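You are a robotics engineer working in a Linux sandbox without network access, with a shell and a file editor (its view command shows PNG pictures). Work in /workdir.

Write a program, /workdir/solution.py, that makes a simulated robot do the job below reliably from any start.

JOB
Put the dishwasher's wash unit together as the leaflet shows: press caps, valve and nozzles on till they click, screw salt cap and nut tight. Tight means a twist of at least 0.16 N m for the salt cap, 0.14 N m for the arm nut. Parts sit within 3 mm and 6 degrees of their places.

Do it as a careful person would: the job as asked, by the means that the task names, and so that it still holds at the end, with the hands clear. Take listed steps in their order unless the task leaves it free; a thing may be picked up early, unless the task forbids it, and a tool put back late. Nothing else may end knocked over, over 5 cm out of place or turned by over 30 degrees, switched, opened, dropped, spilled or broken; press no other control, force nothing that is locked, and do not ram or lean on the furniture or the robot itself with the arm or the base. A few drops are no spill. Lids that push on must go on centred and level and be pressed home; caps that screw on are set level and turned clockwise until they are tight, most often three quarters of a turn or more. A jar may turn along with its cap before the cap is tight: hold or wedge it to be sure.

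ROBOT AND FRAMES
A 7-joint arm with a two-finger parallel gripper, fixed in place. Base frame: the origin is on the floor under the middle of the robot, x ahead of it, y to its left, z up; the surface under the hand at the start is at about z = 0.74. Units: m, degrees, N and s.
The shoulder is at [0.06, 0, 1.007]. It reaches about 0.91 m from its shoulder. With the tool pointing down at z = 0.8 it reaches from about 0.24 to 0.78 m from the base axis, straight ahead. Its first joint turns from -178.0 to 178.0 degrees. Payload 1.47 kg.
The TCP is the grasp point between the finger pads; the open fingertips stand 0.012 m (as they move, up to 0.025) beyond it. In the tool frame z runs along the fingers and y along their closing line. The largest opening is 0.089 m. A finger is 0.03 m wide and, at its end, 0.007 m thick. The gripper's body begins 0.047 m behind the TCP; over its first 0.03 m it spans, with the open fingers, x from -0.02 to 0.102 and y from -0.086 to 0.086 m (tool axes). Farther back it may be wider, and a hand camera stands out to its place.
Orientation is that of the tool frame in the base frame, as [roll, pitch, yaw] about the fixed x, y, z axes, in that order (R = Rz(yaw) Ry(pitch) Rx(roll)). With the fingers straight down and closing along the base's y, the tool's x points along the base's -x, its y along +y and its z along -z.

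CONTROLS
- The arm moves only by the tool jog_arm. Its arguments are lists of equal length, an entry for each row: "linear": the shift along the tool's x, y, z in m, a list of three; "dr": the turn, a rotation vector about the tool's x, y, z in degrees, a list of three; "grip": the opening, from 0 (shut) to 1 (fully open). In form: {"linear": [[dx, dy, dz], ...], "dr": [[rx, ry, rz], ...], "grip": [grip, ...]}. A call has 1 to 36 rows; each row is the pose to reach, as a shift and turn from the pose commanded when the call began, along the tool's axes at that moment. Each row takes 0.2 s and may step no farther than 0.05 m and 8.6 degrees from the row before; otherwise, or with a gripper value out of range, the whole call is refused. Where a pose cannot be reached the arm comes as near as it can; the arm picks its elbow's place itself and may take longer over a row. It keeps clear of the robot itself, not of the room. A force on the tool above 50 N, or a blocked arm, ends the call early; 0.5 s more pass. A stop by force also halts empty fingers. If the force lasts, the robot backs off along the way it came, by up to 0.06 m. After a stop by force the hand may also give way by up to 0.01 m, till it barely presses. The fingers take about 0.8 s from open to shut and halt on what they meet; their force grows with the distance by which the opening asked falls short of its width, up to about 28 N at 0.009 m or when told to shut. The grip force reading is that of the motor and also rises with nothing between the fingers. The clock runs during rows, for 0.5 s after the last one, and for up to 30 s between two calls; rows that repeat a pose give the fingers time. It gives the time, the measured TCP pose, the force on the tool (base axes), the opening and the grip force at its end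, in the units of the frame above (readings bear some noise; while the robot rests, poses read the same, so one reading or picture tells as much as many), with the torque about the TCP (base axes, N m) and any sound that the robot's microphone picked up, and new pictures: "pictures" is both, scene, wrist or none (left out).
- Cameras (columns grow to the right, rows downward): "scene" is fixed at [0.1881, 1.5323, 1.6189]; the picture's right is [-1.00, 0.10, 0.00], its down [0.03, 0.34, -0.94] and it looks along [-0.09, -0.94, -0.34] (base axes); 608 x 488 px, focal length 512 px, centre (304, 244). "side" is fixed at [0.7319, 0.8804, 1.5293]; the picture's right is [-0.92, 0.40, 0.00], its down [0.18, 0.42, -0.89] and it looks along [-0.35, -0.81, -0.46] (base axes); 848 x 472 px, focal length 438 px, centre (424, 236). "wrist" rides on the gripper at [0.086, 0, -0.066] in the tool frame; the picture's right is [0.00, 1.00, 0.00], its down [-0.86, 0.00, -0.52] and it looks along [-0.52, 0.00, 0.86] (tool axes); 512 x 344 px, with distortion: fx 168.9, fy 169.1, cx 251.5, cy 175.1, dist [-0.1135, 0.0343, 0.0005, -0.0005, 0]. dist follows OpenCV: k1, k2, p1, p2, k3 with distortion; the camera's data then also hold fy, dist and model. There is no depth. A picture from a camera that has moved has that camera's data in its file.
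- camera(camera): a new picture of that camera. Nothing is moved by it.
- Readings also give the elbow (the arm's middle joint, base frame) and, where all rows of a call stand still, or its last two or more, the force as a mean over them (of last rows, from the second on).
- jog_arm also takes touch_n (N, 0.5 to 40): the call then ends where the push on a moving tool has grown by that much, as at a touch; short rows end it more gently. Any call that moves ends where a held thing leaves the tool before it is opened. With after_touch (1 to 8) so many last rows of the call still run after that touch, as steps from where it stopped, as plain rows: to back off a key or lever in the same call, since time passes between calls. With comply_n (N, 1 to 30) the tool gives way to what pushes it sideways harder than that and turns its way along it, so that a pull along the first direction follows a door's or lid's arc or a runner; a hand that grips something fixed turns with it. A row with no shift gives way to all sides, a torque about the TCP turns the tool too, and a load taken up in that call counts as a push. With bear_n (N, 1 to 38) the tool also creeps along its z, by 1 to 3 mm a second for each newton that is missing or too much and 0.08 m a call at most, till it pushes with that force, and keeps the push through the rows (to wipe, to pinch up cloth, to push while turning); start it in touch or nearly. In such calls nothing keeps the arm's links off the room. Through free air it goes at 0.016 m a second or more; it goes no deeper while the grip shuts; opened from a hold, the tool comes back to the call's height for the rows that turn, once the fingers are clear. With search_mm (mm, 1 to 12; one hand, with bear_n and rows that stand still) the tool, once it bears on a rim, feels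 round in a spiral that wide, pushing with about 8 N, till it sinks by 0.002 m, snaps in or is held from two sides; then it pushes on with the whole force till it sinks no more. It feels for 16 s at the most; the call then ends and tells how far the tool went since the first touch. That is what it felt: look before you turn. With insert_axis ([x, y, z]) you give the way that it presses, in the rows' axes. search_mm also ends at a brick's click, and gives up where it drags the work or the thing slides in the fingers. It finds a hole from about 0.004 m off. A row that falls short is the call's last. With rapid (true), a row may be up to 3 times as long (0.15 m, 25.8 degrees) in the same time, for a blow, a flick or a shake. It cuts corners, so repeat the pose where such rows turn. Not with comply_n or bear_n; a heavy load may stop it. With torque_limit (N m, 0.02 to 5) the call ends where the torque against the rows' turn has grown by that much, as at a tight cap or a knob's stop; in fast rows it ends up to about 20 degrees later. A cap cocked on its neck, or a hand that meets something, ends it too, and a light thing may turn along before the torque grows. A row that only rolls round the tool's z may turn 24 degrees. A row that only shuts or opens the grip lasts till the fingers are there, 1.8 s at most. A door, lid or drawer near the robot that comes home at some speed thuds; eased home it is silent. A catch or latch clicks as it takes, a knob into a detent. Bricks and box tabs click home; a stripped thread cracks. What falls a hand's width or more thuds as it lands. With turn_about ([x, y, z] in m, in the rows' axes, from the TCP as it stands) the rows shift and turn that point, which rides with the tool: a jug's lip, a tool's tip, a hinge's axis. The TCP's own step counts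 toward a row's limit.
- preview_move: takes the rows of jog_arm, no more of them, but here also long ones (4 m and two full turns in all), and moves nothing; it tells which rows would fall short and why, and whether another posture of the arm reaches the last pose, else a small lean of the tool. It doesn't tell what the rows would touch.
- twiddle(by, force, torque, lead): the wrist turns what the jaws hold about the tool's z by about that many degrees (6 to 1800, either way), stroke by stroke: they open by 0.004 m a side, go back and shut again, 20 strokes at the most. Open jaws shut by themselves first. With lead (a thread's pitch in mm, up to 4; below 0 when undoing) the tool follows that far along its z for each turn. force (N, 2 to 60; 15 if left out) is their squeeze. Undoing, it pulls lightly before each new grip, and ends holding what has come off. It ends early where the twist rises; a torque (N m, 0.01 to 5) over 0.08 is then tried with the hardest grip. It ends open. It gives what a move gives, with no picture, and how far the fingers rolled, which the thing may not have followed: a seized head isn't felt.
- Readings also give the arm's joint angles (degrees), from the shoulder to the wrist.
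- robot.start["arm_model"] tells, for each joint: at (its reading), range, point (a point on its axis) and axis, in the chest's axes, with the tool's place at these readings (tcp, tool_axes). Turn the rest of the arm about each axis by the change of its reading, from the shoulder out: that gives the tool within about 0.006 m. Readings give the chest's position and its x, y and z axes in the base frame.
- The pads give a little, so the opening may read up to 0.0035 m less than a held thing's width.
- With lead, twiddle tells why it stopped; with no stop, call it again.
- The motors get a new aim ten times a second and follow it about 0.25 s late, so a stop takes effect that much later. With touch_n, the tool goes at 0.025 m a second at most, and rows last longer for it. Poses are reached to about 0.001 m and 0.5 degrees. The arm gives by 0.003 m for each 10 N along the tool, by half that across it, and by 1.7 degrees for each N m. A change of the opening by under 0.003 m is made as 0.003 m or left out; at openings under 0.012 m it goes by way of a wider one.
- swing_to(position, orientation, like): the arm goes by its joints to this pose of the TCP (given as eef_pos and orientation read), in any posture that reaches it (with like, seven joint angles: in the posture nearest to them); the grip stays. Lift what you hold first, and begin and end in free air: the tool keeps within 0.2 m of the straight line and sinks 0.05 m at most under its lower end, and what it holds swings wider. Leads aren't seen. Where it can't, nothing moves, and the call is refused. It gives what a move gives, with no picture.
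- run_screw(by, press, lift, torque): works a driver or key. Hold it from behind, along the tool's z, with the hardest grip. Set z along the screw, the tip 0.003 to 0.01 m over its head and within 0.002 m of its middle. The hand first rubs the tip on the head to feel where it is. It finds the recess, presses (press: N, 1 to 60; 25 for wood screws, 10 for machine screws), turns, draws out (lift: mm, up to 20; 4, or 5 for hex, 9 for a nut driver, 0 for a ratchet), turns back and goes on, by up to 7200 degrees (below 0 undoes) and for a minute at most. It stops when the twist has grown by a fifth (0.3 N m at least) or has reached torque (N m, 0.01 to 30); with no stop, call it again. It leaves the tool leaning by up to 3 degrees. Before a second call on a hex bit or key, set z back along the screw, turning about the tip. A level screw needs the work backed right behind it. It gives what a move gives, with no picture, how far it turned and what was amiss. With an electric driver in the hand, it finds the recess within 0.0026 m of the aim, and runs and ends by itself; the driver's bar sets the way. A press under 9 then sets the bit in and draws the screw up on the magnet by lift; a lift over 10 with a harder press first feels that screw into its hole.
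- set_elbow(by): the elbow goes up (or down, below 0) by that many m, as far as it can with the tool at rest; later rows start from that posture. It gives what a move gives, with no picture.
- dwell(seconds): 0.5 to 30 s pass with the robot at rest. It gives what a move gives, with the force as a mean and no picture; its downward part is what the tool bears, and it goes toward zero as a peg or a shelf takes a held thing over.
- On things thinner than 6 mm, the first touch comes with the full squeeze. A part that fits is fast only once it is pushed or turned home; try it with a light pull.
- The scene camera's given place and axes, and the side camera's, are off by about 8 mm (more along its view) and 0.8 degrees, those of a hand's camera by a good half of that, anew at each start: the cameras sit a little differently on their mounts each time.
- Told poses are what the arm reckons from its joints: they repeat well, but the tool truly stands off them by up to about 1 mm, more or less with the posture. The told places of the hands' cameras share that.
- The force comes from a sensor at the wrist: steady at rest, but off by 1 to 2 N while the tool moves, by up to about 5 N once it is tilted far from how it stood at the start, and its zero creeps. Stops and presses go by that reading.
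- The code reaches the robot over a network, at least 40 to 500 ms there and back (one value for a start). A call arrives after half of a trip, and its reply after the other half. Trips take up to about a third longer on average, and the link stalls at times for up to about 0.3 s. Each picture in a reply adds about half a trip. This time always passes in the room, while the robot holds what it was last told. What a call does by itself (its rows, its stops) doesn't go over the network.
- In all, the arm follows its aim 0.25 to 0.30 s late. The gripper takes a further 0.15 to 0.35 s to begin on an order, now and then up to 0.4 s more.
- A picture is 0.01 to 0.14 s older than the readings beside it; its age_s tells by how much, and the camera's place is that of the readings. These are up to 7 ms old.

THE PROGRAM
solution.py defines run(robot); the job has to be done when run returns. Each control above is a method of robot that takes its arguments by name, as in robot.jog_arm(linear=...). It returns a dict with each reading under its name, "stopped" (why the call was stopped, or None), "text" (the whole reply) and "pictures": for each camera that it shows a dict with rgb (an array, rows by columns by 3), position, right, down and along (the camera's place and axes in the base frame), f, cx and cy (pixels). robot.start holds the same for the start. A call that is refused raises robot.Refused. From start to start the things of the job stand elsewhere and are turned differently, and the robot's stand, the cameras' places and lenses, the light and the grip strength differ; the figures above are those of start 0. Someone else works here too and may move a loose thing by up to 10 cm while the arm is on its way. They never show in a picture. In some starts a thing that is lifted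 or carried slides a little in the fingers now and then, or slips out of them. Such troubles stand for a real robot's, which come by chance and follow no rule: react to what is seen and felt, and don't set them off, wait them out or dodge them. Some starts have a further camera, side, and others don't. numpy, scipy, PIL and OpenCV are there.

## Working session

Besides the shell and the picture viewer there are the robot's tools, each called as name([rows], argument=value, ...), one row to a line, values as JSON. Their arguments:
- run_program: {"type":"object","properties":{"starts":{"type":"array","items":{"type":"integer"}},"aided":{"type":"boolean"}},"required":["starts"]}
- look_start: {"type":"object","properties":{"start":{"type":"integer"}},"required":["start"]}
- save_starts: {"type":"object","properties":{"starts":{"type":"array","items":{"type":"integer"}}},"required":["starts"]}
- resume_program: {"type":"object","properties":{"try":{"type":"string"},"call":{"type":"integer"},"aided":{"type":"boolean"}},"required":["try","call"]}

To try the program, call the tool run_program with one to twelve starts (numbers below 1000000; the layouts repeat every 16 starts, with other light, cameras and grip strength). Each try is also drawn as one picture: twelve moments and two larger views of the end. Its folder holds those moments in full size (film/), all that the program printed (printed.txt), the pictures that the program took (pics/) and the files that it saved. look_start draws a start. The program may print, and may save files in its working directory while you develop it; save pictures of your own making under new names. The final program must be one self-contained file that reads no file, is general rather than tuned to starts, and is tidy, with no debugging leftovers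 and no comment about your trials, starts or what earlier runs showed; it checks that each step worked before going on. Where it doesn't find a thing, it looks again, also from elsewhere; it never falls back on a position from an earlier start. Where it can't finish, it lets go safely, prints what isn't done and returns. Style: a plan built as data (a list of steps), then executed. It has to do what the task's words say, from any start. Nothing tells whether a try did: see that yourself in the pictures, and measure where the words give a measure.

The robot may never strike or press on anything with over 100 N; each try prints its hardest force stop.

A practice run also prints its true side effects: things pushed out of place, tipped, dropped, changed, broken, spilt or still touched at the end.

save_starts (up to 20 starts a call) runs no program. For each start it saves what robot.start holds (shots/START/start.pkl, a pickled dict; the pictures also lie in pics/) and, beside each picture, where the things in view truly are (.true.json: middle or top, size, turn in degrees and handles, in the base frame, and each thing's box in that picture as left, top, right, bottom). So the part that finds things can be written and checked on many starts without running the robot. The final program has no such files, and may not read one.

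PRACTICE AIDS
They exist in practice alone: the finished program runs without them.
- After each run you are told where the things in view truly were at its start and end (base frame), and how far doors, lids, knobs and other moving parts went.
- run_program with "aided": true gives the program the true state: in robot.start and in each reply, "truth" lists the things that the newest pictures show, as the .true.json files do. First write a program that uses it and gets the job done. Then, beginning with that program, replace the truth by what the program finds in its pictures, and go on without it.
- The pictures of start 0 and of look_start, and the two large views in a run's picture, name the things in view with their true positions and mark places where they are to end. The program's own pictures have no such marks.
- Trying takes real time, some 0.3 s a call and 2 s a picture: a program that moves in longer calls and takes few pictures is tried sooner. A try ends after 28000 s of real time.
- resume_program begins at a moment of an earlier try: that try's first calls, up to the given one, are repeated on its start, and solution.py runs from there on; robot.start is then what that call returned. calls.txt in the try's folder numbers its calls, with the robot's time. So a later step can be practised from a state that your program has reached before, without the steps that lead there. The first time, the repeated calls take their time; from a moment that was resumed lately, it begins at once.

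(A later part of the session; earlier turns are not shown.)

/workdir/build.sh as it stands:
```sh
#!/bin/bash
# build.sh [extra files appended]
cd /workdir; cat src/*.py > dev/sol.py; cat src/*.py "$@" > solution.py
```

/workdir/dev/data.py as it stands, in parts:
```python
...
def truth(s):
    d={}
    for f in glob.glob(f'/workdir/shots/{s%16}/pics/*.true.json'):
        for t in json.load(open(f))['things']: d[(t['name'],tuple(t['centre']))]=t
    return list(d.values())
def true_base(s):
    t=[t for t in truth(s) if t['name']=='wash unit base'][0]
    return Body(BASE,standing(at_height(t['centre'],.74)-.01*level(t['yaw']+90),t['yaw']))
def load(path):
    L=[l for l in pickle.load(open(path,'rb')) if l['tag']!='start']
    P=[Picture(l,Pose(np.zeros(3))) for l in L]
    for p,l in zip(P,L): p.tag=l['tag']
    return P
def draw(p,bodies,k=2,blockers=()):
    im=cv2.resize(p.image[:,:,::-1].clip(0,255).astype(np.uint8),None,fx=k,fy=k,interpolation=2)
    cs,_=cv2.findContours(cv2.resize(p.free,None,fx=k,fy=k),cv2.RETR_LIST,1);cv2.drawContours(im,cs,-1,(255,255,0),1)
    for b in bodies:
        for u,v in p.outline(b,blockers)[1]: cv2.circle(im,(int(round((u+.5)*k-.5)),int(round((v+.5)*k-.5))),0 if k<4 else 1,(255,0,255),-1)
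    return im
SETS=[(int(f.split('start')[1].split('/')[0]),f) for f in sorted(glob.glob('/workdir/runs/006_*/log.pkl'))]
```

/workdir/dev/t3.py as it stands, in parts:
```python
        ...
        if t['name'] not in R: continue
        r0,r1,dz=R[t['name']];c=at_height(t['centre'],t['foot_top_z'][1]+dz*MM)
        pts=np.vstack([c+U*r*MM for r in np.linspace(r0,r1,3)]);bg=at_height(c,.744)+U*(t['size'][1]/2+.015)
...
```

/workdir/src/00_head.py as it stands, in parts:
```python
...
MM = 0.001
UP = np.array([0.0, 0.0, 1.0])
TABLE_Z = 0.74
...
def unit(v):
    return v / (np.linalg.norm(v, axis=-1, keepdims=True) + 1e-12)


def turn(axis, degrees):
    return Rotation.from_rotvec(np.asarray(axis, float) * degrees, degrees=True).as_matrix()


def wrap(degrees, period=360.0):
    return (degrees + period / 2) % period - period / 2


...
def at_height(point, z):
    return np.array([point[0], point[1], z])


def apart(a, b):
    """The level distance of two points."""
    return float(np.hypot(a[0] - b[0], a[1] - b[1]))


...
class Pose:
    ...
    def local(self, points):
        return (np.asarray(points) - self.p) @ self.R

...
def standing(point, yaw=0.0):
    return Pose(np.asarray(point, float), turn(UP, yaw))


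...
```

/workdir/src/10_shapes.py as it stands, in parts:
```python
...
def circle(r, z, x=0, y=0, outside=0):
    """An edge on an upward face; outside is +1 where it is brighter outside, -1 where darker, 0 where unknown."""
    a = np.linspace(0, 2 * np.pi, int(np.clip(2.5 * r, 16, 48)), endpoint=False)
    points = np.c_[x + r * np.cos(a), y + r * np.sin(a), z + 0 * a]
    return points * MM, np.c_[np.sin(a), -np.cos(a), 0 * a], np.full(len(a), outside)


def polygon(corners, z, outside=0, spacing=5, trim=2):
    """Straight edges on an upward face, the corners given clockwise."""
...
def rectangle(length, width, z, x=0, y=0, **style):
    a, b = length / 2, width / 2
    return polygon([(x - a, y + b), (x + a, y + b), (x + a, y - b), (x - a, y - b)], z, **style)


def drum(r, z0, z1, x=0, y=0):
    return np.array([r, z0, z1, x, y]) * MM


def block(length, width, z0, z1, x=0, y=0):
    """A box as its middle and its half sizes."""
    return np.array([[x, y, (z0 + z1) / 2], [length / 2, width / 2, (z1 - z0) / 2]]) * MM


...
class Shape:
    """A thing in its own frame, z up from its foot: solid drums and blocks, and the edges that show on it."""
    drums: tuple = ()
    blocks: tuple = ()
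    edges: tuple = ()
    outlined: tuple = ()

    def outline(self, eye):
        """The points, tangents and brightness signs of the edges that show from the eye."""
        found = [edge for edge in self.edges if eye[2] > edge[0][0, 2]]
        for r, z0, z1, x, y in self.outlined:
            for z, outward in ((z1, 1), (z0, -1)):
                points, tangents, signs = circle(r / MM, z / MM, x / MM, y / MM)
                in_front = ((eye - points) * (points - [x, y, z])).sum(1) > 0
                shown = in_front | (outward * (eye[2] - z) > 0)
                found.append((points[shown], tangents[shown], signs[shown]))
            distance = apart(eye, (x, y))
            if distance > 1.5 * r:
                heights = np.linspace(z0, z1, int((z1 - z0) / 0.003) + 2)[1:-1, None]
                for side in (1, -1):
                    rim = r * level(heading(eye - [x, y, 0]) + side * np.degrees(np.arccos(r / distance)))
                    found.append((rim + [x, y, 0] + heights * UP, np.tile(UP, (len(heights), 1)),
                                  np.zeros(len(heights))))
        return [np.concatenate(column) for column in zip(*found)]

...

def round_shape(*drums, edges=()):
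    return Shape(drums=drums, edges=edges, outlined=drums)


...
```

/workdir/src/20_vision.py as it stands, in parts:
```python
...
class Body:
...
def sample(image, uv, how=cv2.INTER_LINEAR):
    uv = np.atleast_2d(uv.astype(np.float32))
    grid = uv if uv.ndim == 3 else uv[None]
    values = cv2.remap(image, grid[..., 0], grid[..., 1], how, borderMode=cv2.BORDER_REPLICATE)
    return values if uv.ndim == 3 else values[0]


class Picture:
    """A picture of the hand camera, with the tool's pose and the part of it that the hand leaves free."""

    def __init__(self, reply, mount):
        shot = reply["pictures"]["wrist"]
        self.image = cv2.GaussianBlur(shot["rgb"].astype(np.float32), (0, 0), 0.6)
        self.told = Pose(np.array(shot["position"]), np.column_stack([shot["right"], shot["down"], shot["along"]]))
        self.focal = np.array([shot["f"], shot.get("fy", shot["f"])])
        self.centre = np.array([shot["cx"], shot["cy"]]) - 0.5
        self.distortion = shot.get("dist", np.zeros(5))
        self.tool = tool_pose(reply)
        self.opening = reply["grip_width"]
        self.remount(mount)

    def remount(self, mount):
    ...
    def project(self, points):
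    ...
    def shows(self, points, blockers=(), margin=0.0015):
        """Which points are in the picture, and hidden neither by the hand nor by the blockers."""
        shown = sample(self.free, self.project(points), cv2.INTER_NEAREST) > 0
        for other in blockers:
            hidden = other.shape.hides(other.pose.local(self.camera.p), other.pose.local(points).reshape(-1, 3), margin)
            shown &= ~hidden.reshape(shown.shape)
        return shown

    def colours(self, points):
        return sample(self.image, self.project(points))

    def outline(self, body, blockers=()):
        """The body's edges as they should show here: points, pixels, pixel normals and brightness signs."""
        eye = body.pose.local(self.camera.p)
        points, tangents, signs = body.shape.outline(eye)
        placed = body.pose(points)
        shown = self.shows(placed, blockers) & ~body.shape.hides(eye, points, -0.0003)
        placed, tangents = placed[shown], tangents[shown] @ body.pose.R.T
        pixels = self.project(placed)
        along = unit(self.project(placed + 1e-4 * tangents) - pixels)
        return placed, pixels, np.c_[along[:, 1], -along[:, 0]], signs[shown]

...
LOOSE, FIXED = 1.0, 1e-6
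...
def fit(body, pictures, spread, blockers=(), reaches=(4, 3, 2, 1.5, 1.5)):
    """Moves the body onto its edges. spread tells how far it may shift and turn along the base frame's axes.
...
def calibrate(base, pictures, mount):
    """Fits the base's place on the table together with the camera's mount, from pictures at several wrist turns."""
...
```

```bash
cd /workdir; python - <<'E'
import re
s=open('src/10_shapes.py').read()
s=s.replace('''    """A thing in its own frame, z up from its foot: solid drums and blocks, and the edges that show on it."""
    drums: tuple = ()
    blocks: tuple = ()
    edges: tuple = ()
    outlined: tuple = ()
''','''    """A thing in its own frame, z up from its foot.

    Drums and blocks are its solids. The edges on its upward faces, the rims and sides of the outlined drums and
    the sides of the rods show in pictures; so does its colour, at the points of face."""
    drums: tuple = ()
    blocks: tuple = ()
    edges: tuple = ()
    outlined: tuple = ()
    rods: tuple = ()
    colour: str = "grey"
    face: np.ndarray = None
    period: float = 0
''')
s=s.replace('''                found.append((points[shown], tangents[shown], signs[shown]))
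            distance''','''                found.append((points[shown], tangents[shown], signs[shown]))
        for r, z0, z1, x, y in self.outlined + self.rods:
            distance''')
s=s.replace("found = [edge for edge in self.edges if eye[2] > edge[0][0, 2]]","found = [[column[eye[2] > edge[0][:, 2]] for column in edge] for edge in self.edges]")
s=s[:s.index('def round_shape')]+'''def round_shape(colour, r, height, hole=0, hollow=False, under=()):
    """A drum with a hole or spot in its top, perhaps standing on wider ones."""
    drums = (drum(r, max((d[2] / MM for d in under), default=0) * (not hollow), height), *under)
    face = np.vstack([circle(hole + k * (r - hole), height)[0] for k in (0.3, 0.5, 0.7)])
    edges = (circle(hole, height, outside=1),) if hole > 2 else ()
    return Shape(drums=drums, outlined=drums, edges=edges, colour=colour, face=face)


def patch(xs, ys, z):
    return np.array([(x, y, z) for x in xs for y in ys]) * MM


DECK = 40
DRAIN, SOCKET, FLOAT_POST, SALT_NECK = (-94, 52), (-32, 60), (30, 60), (96, 52)
FILTER_WELL, RECESS, SPINDLE = (-88, -50), (72, -52), (0, 0)
WELLS = ((DRAIN, 20.5, 23.5, 10.2), (SOCKET, 8.3, 11.5, 8.1), (SALT_NECK, 16.9, 20.5, 13.2),
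         (FILTER_WELL, 27.3, 30.5, 12.2))
SPIGOTS = (-109, -77, -45, 45, 77, 109)

BASE = Shape(
    blocks=(block(280, 190, 0, DECK), block(16, 20, 12, 28, -94, 105), block(16, 20, 12, 28, 94, 105)),
    drums=(drum(5, DECK, DECK + 79), drum(4, DECK, DECK + 34, *FLOAT_POST), drum(3, DECK, DECK + 24, *DRAIN),
           *(drum(outer, DECK, DECK + rim, *at) for at, _, outer, rim in WELLS)),
    edges=(*(circle(inner, DECK + rim, *at, outside=1) for at, inner, _, rim in WELLS),
           rectangle(88, 36, DECK + 0.2, *RECESS, outside=1),
           rectangle(266.5, 176.5, DECK + 0.4, outside=-1, trim=10)),
    rods=(drum(5, DECK + 10, DECK + 58),),
    face=patch(range(-120, 130, 10), (-12, 12, 22), DECK), period=360)
LEAFLET = Shape(blocks=(block(420, 297, -3, 0, 0, 148.5),), edges=(rectangle(420, 297, 0, 0, 148.5, spacing=10),),
                colour="paper", face=patch(range(-200, 210, 10), (4, 8), 0), period=360)
SIEVE = Shape(blocks=(block(100, 48, 0, 2), block(30, 11, 2, 22)), edges=(rectangle(100, 48, 2, spacing=3),),
              colour="paper", face=patch((-45, -37, -29, 29, 37, 45), range(-18, 19, 6), 2), period=180)
SPRAY_ARM = Shape(
    blocks=(block(240, 22, 0, 14), block(140, 28, 0, 14)),
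    drums=(drum(18, 0, 14), *(drum(4, 14, 23, x) for x in SPIGOTS)),
    edges=(circle(5.4, 14, outside=1),
           polygon([(-120, 10.5), (0, 15.5), (120, 10.5), (120, -10.5), (0, -15.5), (-120, -10.5)], 14, trim=6)),
    rods=tuple(drum(4, 14, 23, x) for x in SPIGOTS),
    face=patch((-95, -90, -63, -58, -30, -20, 20, 30, 58, 63, 90, 95), (-6, 0, 6), 14), period=180)


@dataclass(frozen=True, eq=False)
class Kind:
    """A kind of part: its shape, and the width and the heights between which the fingers may hold it."""
    shape: Shape
    width: float
    top: float
    hold: float


KINDS = {
    "salt strainer": Kind(round_shape("green", 16, 26, hole=13.5), 32, 26, 11),
    "float": Kind(round_shape("white", 13, 20, hole=4.4), 26, 20, 15),
    "drain rotor": Kind(round_shape("yellow", 7, 25, hole=3.3, under=(drum(18, 0, 2),)), 14, 25, 12),
    "salt cap": Kind(round_shape("black", 25.5, 31), 52, 31, 20),
    "float cap": Kind(round_shape("green", 8, 15), 16, 15, 12),
    "drain cover": Kind(round_shape("white", 28, 31), 56, 31, 20),
    "fine filter": Kind(round_shape("grey", 26.5, 32, hole=23.5), 53, 32, 17),
    "check valve": Kind(round_shape("red", 8, 26, hole=3.3), 16, 26, 15),
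    "sump sieve": Kind(SIEVE, 11, 22, 16),
    "coarse filter": Kind(round_shape("blue", 7, 46, under=(drum(22.5, 0, 30),)), 14, 46, 13),
    "feed tower": Kind(round_shape("black", 15, 42, hole=5.7), 30, 42, 20),
    "bearing ring": Kind(round_shape("red", 13, 10, hole=5.5), 26, 10, 8),
    "spray arm": Kind(SPRAY_ARM, 36, 14, 12),
    "arm nut": Kind(round_shape("grey", 14, 18), 28, 18, 14),
    "blue nozzle": Kind(round_shape("blue", 8, 18, hole=1.5), 16, 18, 14),
    "orange nozzle": Kind(round_shape("orange", 8, 18, hole=1.5), 16, 18, 14),
}

'''
s=s.replace("hole=0, hollow=False, under=()","hole=0, under=()").replace(" * (not hollow)","")
open('src/10_shapes.py','w').write(s)
s=open('src/20_vision.py').read()
s=s.replace('''    def __init__(self, reply, mount):
        shot = reply["pictures"]["wrist"]
        self.image = cv2.GaussianBlur(shot["rgb"].astype(np.float32), (0, 0), 0.6)
''','''    def __init__(self, reply, mount, white):
        shot = reply["pictures"]["wrist"]
        self.image = cv2.GaussianBlur(shot["rgb"].astype(np.float32), (0, 0), 0.6)
        self.white = white
        self.maps = {}
''')
s=s.replace('''    def outline(self, body, blockers=()):
        """The body's edges''','''    def likeness(self, colour):
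        """For each pixel, 0 to 1: how well it agrees with the named colour."""
        if (colour, *self.white) not in self.maps:
            self.maps[(colour, *self.white)] = colour_likeness(self.image / self.white, self.free, colour)
        return self.maps[(colour, *self.white)]

    def outline(self, body, blockers=()):
        """The body's edges''')
s=s.replace('''class Picture:''','''def ramp(value, zero, one):
    return np.clip((value - zero) / (one - zero), 0, 1)


HUES = {"blue": (-0.33, 0.47), "yellow": (0.15, -0.72), "orange": (0.52, -0.55), "red": (0.8, -0.08),
        "green": (-0.45, -0.42), "teal": (-0.25, -0.06), "wood": (0.19, -0.25)}
LIGHTNESS = {"white": (0.15, 0.45, 8, 9), "grey": (-0.6, -0.25, 0.45, 0.75), "black": (-9, -8, -0.35, 0.05),
             "paper": (-9, -8, 8, 9)}


def colour_likeness(image, free, colour):
    """Hues are told by log(R/G) and log(B/G); neutral tones by their lightness against the ground nearby."""
    logs = np.log(image + 8)
    chroma = logs[..., ::2] - logs[..., 1:2]
    strength = np.linalg.norm(chroma, axis=2)

    def hue(name):
        typical = np.array(HUES[name])
        agreement = chroma @ unit(typical) / (strength + 1e-6)
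        return ramp(strength / np.linalg.norm(typical), 0.45, 0.75) * ramp(agreement, 0.88, 0.96)

    if colour in HUES:
        return hue(colour).astype(np.float32)
    ground = (np.maximum(hue("teal"), hue("wood")) + 0.01) * free + 1e-6
    light = ndimage.gaussian_filter((logs[..., 2] * ground)[::4, ::4], 6) / ndimage.gaussian_filter(ground[::4, ::4], 6)
    lightness = logs.max(2) - cv2.resize(light, image.shape[1::-1])
    a, b, c, d = LIGHTNESS[colour]
    return (ramp(strength, 0.22, 0.12) * ramp(lightness, a, b) * ramp(lightness, d, c)).astype(np.float32)


class Picture:''')
s+='''
# ------------------------------------------------------------------------------------------------ finding things

def templates(shape, rest, height, cell):
    """For each turn of the thing as it rests: kernels for its colour and for the run of its edges near this height."""
    points, tangents, _ = shape.outline(rest.local(10 * UP))
    points, tangents = rest(points), tangents @ rest.R.T
    near = (abs(points[:, 2] - height) < 0.016) & (abs(tangents[:, 2]) < 0.9)
    points, tangents, face = points[near], tangents[near], rest(shape.face)
    runs = np.arctan2(tangents[:, 1], tangents[:, 0])
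    size = np.linalg.norm(points[:, :2], axis=1).max()
    half = int(size / cell) + 3
    period = shape.period or 360 * (45 < rest.lean < 135)

    def kernel(at, values):
        cells = np.rint(at[:, :2] / cell).astype(int).clip(-half, half) + half
        grid = np.zeros((2 * half + 1,) * 2, np.float32)
        np.add.at(grid, (cells[:, 1], cells[:, 0]), values / len(at))
        return grid

    for yaw in np.arange(0, period, min(20, np.degrees(2.5 * cell / size))) if period else [0]:
        R, doubled = turn(UP, yaw), 2 * (runs + np.radians(yaw))
        yield yaw, [kernel(face @ R.T, 1), *(kernel(points @ R.T, w) for w in (1, np.cos(doubled), np.sin(doubled)))]


def candidates(shape, rest, pictures, middle, radius, floor, blockers, cell, count):
    """The likeliest poses of a thing that rests on this floor, from the pictures laid over one another at its top."""
    height = float(np.median(rest(shape.face)[:, 2]))
    steps = np.arange(-radius, radius, cell)
    grid = np.stack([*np.meshgrid(middle[0] + steps, middle[1] + steps), np.full((len(steps),) * 2, floor + height)], -1)
    colour, along, aslant, total = np.zeros((4, *grid.shape[:2]), np.float32)
    for picture in pictures:
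        rays = grid - picture.camera.p
        weight = (rays[..., 2] / (rays ** 2).sum(-1)) ** 2 * (np.hypot(rays[..., 0], rays[..., 1]) < -1.7 * rays[..., 2])
        weight[weight > 0] *= picture.shows(grid[weight > 0], blockers)
        pixels = picture.project(grid)
        view = cv2.GaussianBlur(np.log(sample(picture.image, pixels) + 20), (0, 0), 0.7)
        gx, gy = (cv2.Sobel(view, cv2.CV_32F, *order, scale=1 / 8) for order in ((1, 0), (0, 1)))
        energy = (gx ** 2 + gy ** 2).mean(2) + 0.02 ** 2
        colour += weight * sample(picture.likeness(shape.colour), pixels)
        along += weight * (gy ** 2 - gx ** 2).mean(2) / energy
        aslant += weight * -2 * (gx * gy).mean(2) / energy
        total += weight
    seen = (total > 0).astype(np.float32)
    colour, along, aslant = (layer / (total + 1e-6) for layer in (colour, along, aslant))
    best, best_yaw = np.zeros((2, *seen.shape))
    for yaw, (face, edge, cosine, sine) in templates(shape, rest, height, cell):
        edges = cv2.filter2D(along, -1, cosine) + cv2.filter2D(aslant, -1, sine)
        score = np.maximum(edges, 0) * cv2.filter2D(colour, -1, face) / np.maximum(cv2.filter2D(seen, -1, edge), 0.6)
        best_yaw[score > best] = yaw
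        best = np.maximum(best, score)
    peaks = np.argwhere((best == ndimage.maximum_filter(best, 9)) & (best > 0.04))
    peaks = sorted(map(tuple, peaks), key=lambda at: -best[at])[:count]
    return [standing(at_height(grid[at], floor), best_yaw[at]) @ rest for at in peaks]


def colour_share(body, pictures, blockers=()):
    face = body.pose(body.shape.face)
    values = [sample(p.likeness(body.shape.colour), p.project(face))[p.shows(face, blockers)] for p in pictures]
    values = np.concatenate(values)
    return float(values.mean()) if len(values) else 0.0


def best_views(body, pictures, blockers, count=4):
    """The pictures that show the body best."""
    face = body.pose(body.shape.face)

    def worth(picture):
        ray = face.mean(0) - picture.camera.p
        return picture.shows(face, blockers).mean() * (ray[2] / (ray @ ray)) ** 2

    ranked = sorted(pictures, key=worth, reverse=True)
    return [p for p in ranked[:count] if worth(p) >= 0.2 * worth(ranked[0])]


def judge(body, pictures, spread, blockers):
    """Fits the body; returns it and a score from 0 to 1 for how well its edges and its colour agree."""
    pictures = best_views(body, pictures, blockers)
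    body, edges, count = fit(body, pictures, spread, blockers)
    return body, edges * colour_share(body, pictures, blockers) ** 0.5 * min(1, count / 20)


def search(shape, pictures, middle, radius, blockers=(), rest=Pose(np.zeros(3)), floor=TABLE_Z + 0.002, cell=0.0015,
           count=4):
    """The places where a thing of this shape may be, as (score, body), the best first."""
    spread = [0.01, 0.01, 0.002, FIXED, FIXED, 0.1]
    found = [judge(Body(shape, pose), pictures, spread, blockers)[::-1]
             for pose in candidates(shape, rest, pictures, middle, radius, floor, blockers, cell, count)]
    return sorted(found, key=lambda entry: -entry[0])

'''
open('src/20_vision.py','w').write(s)
s=open('dev/data.py').read()
s=s.replace("Picture(l,Pose(np.zeros(3)))","Picture(l,Pose(np.zeros(3)),np.ones(3))")
s+='''
def calibrated(s,f):
    P=load(f);cal=[p for p in P if p.tag=='cal']
    b,m,q=calibrate(true_base(s),cal,Pose(np.zeros(3)))
    w=np.median(np.vstack([p.colours(b.pose(BASE.face)) for p in cal]),0);w/=w.mean()
    for p in P:p.remount(m);p.white=w
    return P,b
'''
open('dev/data.py','w').write(s)
E
./build.sh; cd dev; cat > t4.py <<'E'
from data import *
import time
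ims=[]
for s,f in SETS:
    P=load(f);F=[p for p in P if p.tag=='find'];t=time.time();b0=true_base(s)
    r=search(BASE,F,np.array([.45,.15]),.7,floor=TABLE_Z,cell=.004,count=3)
    print(s,'base',[(round(q,2),round(apart(b.pose.p,b0.pose.p)*1e3),round(wrap(b.pose.yaw-b0.pose.yaw))) for q,b in r],round(time.time()-t,1))
    P,b=calibrated(s,f);F=[p for p in P if p.tag in('find','cal')];t=time.time()
    r=search(LEAFLET,F,b.pose.p,.6,[b],rest=Pose(np.zeros(3),turn([1,0,0],60)),floor=TABLE_Z,cell=.004,count=4)
    print('   leaf',[(round(q,2),(b.pose.p*1e3).round().tolist(),round(b.pose.yaw)) for q,b in r],round(time.time()-t,1))
    ims.append(draw(F[2],[r[0][1]],1))
    T=[p for p in P if p.tag[:4]=='tray'];t=time.time();tr=truth(s)
    for n,k in KINDS.items():
        rr=search(k.shape,T,b.pose.p,.55,[b,r[0][1]],count=7 if 'nozz' in n else 4)
        tt=[x for x in tr if x['name'].replace('bare ','')==n or x['name']=='nozzle' and 'nozz' in n]
        out=[]
        for q,x in rr:
            d=[(apart(x.pose.p,y['centre'])*1e3,(x.pose.p[2]-y['foot_top_z'][0])*1e3) for y in tt]
            out.append(f'{q:.2f}'+(f'*{min(d)[0]:.1f}/{min(d)[1]:.1f}' if d and min(d)[0]<6 else ''))
        print(f'   {n:14s}',*out)
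    print(time.time()-t)
cv2.imwrite('../pics/a.png',np.vstack([np.hstack(ims[:3]),np.hstack(ims[3:6])]))
E
python t4.py
```

```text
Traceback (most recent call last):
  File "/workdir/dev/t4.py", line 6, in <module>
    r=search(BASE,F,np.array([.45,.15]),.7,floor=TABLE_Z,cell=.004,count=3)
  File "/workdir/dev/sol.py", line 565, in search
    for pose in candidates(shape, rest, pictures, middle, radius, floor, blockers, cell, count)]
                ~~~~~~~~~~^^^^^^^^^^^^^^^^^^^^^^^^^^^^^^^^^^^^^^^^^^^^^^^^^^^^^^^^^^^^^^^^^^^^^
  File "/workdir/dev/sol.py", line 512, in candidates
    weight[weight > 0] *= picture.shows(grid[weight > 0], blockers)
                          ~~~~~~~~~~~~~^^^^^^^^^^^^^^^^^^^^^^^^^^^^
  File "/workdir/dev/sol.py", line 368, in shows
    shown = sample(self.free, self.project(points), cv2.INTER_NEAREST) > 0
            ~~~~~~^^^^^^^^^^^^^^^^^^^^^^^^^^^^^^^^^^^^^^^^^^^^^^^^^^^^
  File "/workdir/dev/sol.py", line 289, in sample
    values = cv2.remap(image, grid[..., 0], grid[..., 1], how, borderMode=cv2.BORDER_REPLICATE)
cv2.error: OpenCV(4.12.0) /io/opencv/modules/imgproc/src/imgwarp.cpp:1713: error: (-215:Assertion failed) dst.cols < SHRT_MAX && dst.rows < SHRT_MAX && src.cols < SHRT_MAX && src.rows < SHRT_MAX in function 'remap'
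```

```bash
cd /workdir; ls; ls src dev runs; cat build.sh; cat src/00_head.py; cat src/10_shapes.py
```

```text
build.sh
dev
pics
runs
shots
show_true.py
solution.py
src
start0
dev:
M.pkl
ba0.py
ba1.py
collect.py
data.py
fitbase.py
lib0.py
o1.py
o2.py
poses96.pkl
sol.py
t1.py
t2.py
t3.py
t4.py
vis0.py

runs:
003_start96
004_start96
005_start96
006_start0
006_start1
006_start13
006_start6
006_start7
006_start9

src:
00_head.py
10_shapes.py
20_vision.py
#!/bin/bash
# build.sh [extra files appended]
cd /workdir; cat src/*.py > dev/sol.py; cat src/*.py "$@" > solution.py
"""Puts the dishwasher's wash unit together as its leaflet shows.

All things are found in the hand camera's pictures by fitting their known outlines. The camera's mount is
calibrated on the unit's base first. Then PLAN is worked through: each part is looked at, taken, checked in the
fingers, set on its seat by feel, pressed or screwed home, and checked in its place.

Lengths are metres and angles degrees, except in the tables of shapes and seats, which are in millimetres.
"""
import re
from dataclasses import dataclass, field

import cv2
import numpy as np
from scipy import ndimage
from scipy.spatial.transform import Rotation

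MM = 0.001
UP = np.array([0.0, 0.0, 1.0])
TABLE_Z = 0.74
SHOULDER = np.array([0.06, 0.0, 1.007])
CAMERA = np.array([0.086, 0.0, -0.066])
FULL_OPENING = 0.0888


# ---------------------------------------------------------------------------------------------------- geometry

def unit(v):
    return v / (np.linalg.norm(v, axis=-1, keepdims=True) + 1e-12)


def turn(axis, degrees):
    return Rotation.from_rotvec(np.asarray(axis, float) * degrees, degrees=True).as_matrix()


def wrap(degrees, period=360.0):
    return (degrees + period / 2) % period - period / 2


def heading(v):
    return np.degrees(np.arctan2(v[1], v[0]))


def level(degrees):
    """The level unit vector with this heading."""
    return turn(UP, degrees)[:, 0]


def azimuth(point):
    return heading(point - SHOULDER)


def at_height(point, z):
    return np.array([point[0], point[1], z])


def apart(a, b):
    """The level distance of two points."""
    return float(np.hypot(a[0] - b[0], a[1] - b[1]))


@dataclass(frozen=True, eq=False)
class Pose:
    p: np.ndarray
    R: np.ndarray = field(default_factory=lambda: np.eye(3))

    def __call__(self, points):
        return np.asarray(points) @ self.R.T + self.p

    def __matmul__(self, other):
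        return Pose(self(other.p), self.R @ other.R)

    def local(self, points):
        return (np.asarray(points) - self.p) @ self.R

    def inverse(self):
        return Pose(-self.p @ self.R, self.R.T)

    def moved(self, shift):
        return Pose(self.p + shift, self.R)

    def nudged(self, twist):
        """Shifted by twist[:3] and turned about its own origin by twist[3:] (radians), in the outer frame."""
        return Pose(self.p + twist[:3], Rotation.from_rotvec(twist[3:]).as_matrix() @ self.R)

    def turned(self, axis, degrees, about):
        R = turn(axis, degrees)
        return Pose(about + R @ (self.p - about), R @ self.R)

    @property
    def yaw(self):
        return heading(self.R[:, 0])

    @property
    def lean(self):
        """The angle between its z axis and the vertical."""
        return float(np.degrees(np.arccos(np.clip(self.R[2, 2], -1, 1))))


def standing(point, yaw=0.0):
    return Pose(np.asarray(point, float), turn(UP, yaw))


def fingertip(opening):
    """How far the fingertips stand beyond the TCP; the fingers swing on links."""
    return np.sqrt(0.0547 ** 2 - (0.035 - (FULL_OPENING - opening) / 2) ** 2) - 0.030


# ------------------------------------------------------------------------------------------------------ shapes

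def circle(r, z, x=0, y=0, outside=0):
    """An edge on an upward face; outside is +1 where it is brighter outside, -1 where darker, 0 where unknown."""
    a = np.linspace(0, 2 * np.pi, int(np.clip(2.5 * r, 16, 48)), endpoint=False)
    points = np.c_[x + r * np.cos(a), y + r * np.sin(a), z + 0 * a]
    return points * MM, np.c_[np.sin(a), -np.cos(a), 0 * a], np.full(len(a), outside)


def polygon(corners, z, outside=0, spacing=5, trim=2):
    """Straight edges on an upward face, the corners given clockwise."""
    points, tangents = [], []
    for a, b in zip(corners, corners[1:] + corners[:1]):
        a, b = np.array([*a, z], float), np.array([*b, z], float)
        length = np.linalg.norm(b - a)
        along = np.linspace(trim, length - trim, max(2, int(length / spacing)))
        points.append(a + along[:, None] * unit(b - a))
        tangents.append(np.tile(unit(b - a), (len(along), 1)))
    points = np.vstack(points)
    return points * MM, np.vstack(tangents), np.full(len(points), outside)


def rectangle(length, width, z, x=0, y=0, **style):
    a, b = length / 2, width / 2
    return polygon([(x - a, y + b), (x + a, y + b), (x + a, y - b), (x - a, y - b)], z, **style)


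def drum(r, z0, z1, x=0, y=0):
    return np.array([r, z0, z1, x, y]) * MM


def block(length, width, z0, z1, x=0, y=0):
    """A box as its middle and its half sizes."""
    return np.array([[x, y, (z0 + z1) / 2], [length / 2, width / 2, (z1 - z0) / 2]]) * MM


@dataclass(frozen=True, eq=False)
class Shape:
    """A thing in its own frame, z up from its foot.

    Drums and blocks are its solids. The edges on its upward faces, the rims and sides of the outlined drums and
    the sides of the rods show in pictures; so does its colour, at the points of face."""
    drums: tuple = ()
    blocks: tuple = ()
    edges: tuple = ()
    outlined: tuple = ()
    rods: tuple = ()
    colour: str = "grey"
    face: np.ndarray = None
    period: float = 0

    def outline(self, eye):
        """The points, tangents and brightness signs of the edges that show from the eye."""
        found = [[column[eye[2] > edge[0][:, 2]] for column in edge] for edge in self.edges]
        for r, z0, z1, x, y in self.outlined:
            for z, outward in ((z1, 1), (z0, -1)):
                points, tangents, signs = circle(r / MM, z / MM, x / MM, y / MM)
                in_front = ((eye - points) * (points - [x, y, z])).sum(1) > 0
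                shown = in_front | (outward * (eye[2] - z) > 0)
                found.append((points[shown], tangents[shown], signs[shown]))
        for r, z0, z1, x, y in self.outlined + self.rods:
            distance = apart(eye, (x, y))
            if distance > 1.5 * r:
                heights = np.linspace(z0, z1, int((z1 - z0) / 0.003) + 2)[1:-1, None]
                for side in (1, -1):
                    rim = r * level(heading(eye - [x, y, 0]) + side * np.degrees(np.arccos(r / distance)))
                    found.append((rim + [x, y, 0] + heights * UP, np.tile(UP, (len(heights), 1)),
                                  np.zeros(len(heights))))
        return [np.concatenate(column) for column in zip(*found)]

    def hides(self, eye, points, margin):
        """Which points lie behind its solids, these grown by the margin, as seen from the eye."""
        rays = points - eye + 1e-9
        spans = []
        for r, z0, z1, x, y in self.drums:
            a, b = (rays[:, :2] ** 2).sum(1), rays[:, :2] @ (eye[:2] - [x, y])
            square = b * b - a * (apart(eye, (x, y)) ** 2 - (r + margin) ** 2)
            root = np.sqrt(np.maximum(square, 0))
            ends = (np.array([[z0 - margin], [z1 + margin]]) - eye[2]) / rays[:, 2]
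            spans.append((np.maximum((-b - root) / a, ends.min(0)), np.minimum((-b + root) / a, ends.max(0))))
        for middle, half in self.blocks:
            ends = (np.array([middle - half - margin, middle + half + margin])[:, None] - eye) / rays
            spans.append((ends.min(0).max(1), ends.max(0).min(1)))
        hidden = np.zeros(len(points), bool)
        for enter, leave in spans:
            hidden |= (enter < leave) & (enter < 1) & (leave > 0)
        return hidden

    def distance(self, points):
        """How far the points are from its solids; below 0 inside."""
        nearest = np.full(points.shape[:-1], np.inf)
        outside = [np.stack([np.hypot(points[..., 0] - x, points[..., 1] - y) - r,
                             abs(points[..., 2] - (z0 + z1) / 2) - (z1 - z0) / 2], -1)
                   for r, z0, z1, x, y in self.drums]
        outside += [abs(points - middle) - half for middle, half in self.blocks]
        for d in outside:
            nearest = np.minimum(nearest, np.linalg.norm(np.maximum(d, 0), axis=-1) + np.minimum(d.max(-1), 0))
        return nearest


def round_shape(colour, r, height, hole=0, under=()):
    """A drum with a hole or spot in its top, perhaps standing on wider ones."""
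    drums = (drum(r, max((d[2] / MM for d in under), default=0), height), *under)
    face = np.vstack([circle(hole + k * (r - hole), height)[0] for k in (0.3, 0.5, 0.7)])
    edges = (circle(hole, height, outside=1),) if hole > 2 else ()
    return Shape(drums=drums, outlined=drums, edges=edges, colour=colour, face=face)


def patch(xs, ys, z):
    return np.array([(x, y, z) for x in xs for y in ys]) * MM


DECK = 40
DRAIN, SOCKET, FLOAT_POST, SALT_NECK = (-94, 52), (-32, 60), (30, 60), (96, 52)
FILTER_WELL, RECESS, SPINDLE = (-88, -50), (72, -52), (0, 0)
WELLS = ((DRAIN, 20.5, 23.5, 10.2), (SOCKET, 8.3, 11.5, 8.1), (SALT_NECK, 16.9, 20.5, 13.2),
         (FILTER_WELL, 27.3, 30.5, 12.2))
SPIGOTS = (-109, -77, -45, 45, 77, 109)

BASE = Shape(
    blocks=(block(280, 190, 0, DECK), block(16, 20, 12, 28, -94, 105), block(16, 20, 12, 28, 94, 105)),
    drums=(drum(5, DECK, DECK + 79), drum(4, DECK, DECK + 34, *FLOAT_POST), drum(3, DECK, DECK + 24, *DRAIN),
           *(drum(outer, DECK, DECK + rim, *at) for at, _, outer, rim in WELLS)),
    edges=(*(circle(inner, DECK + rim, *at, outside=1) for at, inner, _, rim in WELLS),
           rectangle(88, 36, DECK + 0.2, *RECESS, outside=1),
           rectangle(266.5, 176.5, DECK + 0.4, outside=-1, trim=10)),
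    rods=(drum(5, DECK + 10, DECK + 58),),
    face=patch(range(-120, 130, 10), (-12, 12, 22), DECK), period=360)
LEAFLET = Shape(blocks=(block(420, 297, -3, 0, 0, 148.5),), edges=(rectangle(420, 297, 0, 0, 148.5, spacing=10),),
                colour="paper", face=patch(range(-200, 210, 10), (4, 8), 0), period=360)
SIEVE = Shape(blocks=(block(100, 48, 0, 2), block(30, 11, 2, 22)), edges=(rectangle(100, 48, 2, spacing=3),),
              colour="paper", face=patch((-45, -37, -29, 29, 37, 45), range(-18, 19, 6), 2), period=180)
SPRAY_ARM = Shape(
    blocks=(block(240, 22, 0, 14), block(140, 28, 0, 14)),
    drums=(drum(18, 0, 14), *(drum(4, 14, 23, x) for x in SPIGOTS)),
    edges=(circle(5.4, 14, outside=1),
           polygon([(-120, 10.5), (0, 15.5), (120, 10.5), (120, -10.5), (0, -15.5), (-120, -10.5)], 14, trim=6)),
    rods=tuple(drum(4, 14, 23, x) for x in SPIGOTS),
    face=patch((-95, -90, -63, -58, -30, -20, 20, 30, 58, 63, 90, 95), (-6, 0, 6), 14), period=180)


@dataclass(frozen=True, eq=False)
class Kind:
    """A kind of part: its shape, and the width and the heights between which the fingers may hold it."""
    shape: Shape
    width: float
    top: float
    hold: float


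KINDS = {
    "salt strainer": Kind(round_shape("green", 16, 26, hole=13.5), 32, 26, 11),
    "float": Kind(round_shape("white", 13, 20, hole=4.4), 26, 20, 15),
    "drain rotor": Kind(round_shape("yellow", 7, 25, hole=3.3, under=(drum(18, 0, 2),)), 14, 25, 12),
    "salt cap": Kind(round_shape("black", 25.5, 31), 52, 31, 20),
    "float cap": Kind(round_shape("green", 8, 15), 16, 15, 12),
    "drain cover": Kind(round_shape("white", 28, 31), 56, 31, 20),
    "fine filter": Kind(round_shape("grey", 26.5, 32, hole=23.5), 53, 32, 17),
    "check valve": Kind(round_shape("red", 8, 26, hole=3.3), 16, 26, 15),
    "sump sieve": Kind(SIEVE, 11, 22, 16),
    "coarse filter": Kind(round_shape("blue", 7, 46, under=(drum(22.5, 0, 30),)), 14, 46, 13),
    "feed tower": Kind(round_shape("black", 15, 42, hole=5.7), 30, 42, 20),
    "bearing ring": Kind(round_shape("red", 13, 10, hole=5.5), 26, 10, 8),
    "spray arm": Kind(SPRAY_ARM, 36, 14, 12),
    "arm nut": Kind(round_shape("grey", 14, 18), 28, 18, 14),
    "blue nozzle": Kind(round_shape("blue", 8, 18, hole=1.5), 16, 18, 14),
    "orange nozzle": Kind(round_shape("orange", 8, 18, hole=1.5), 16, 18, 14),
}
```

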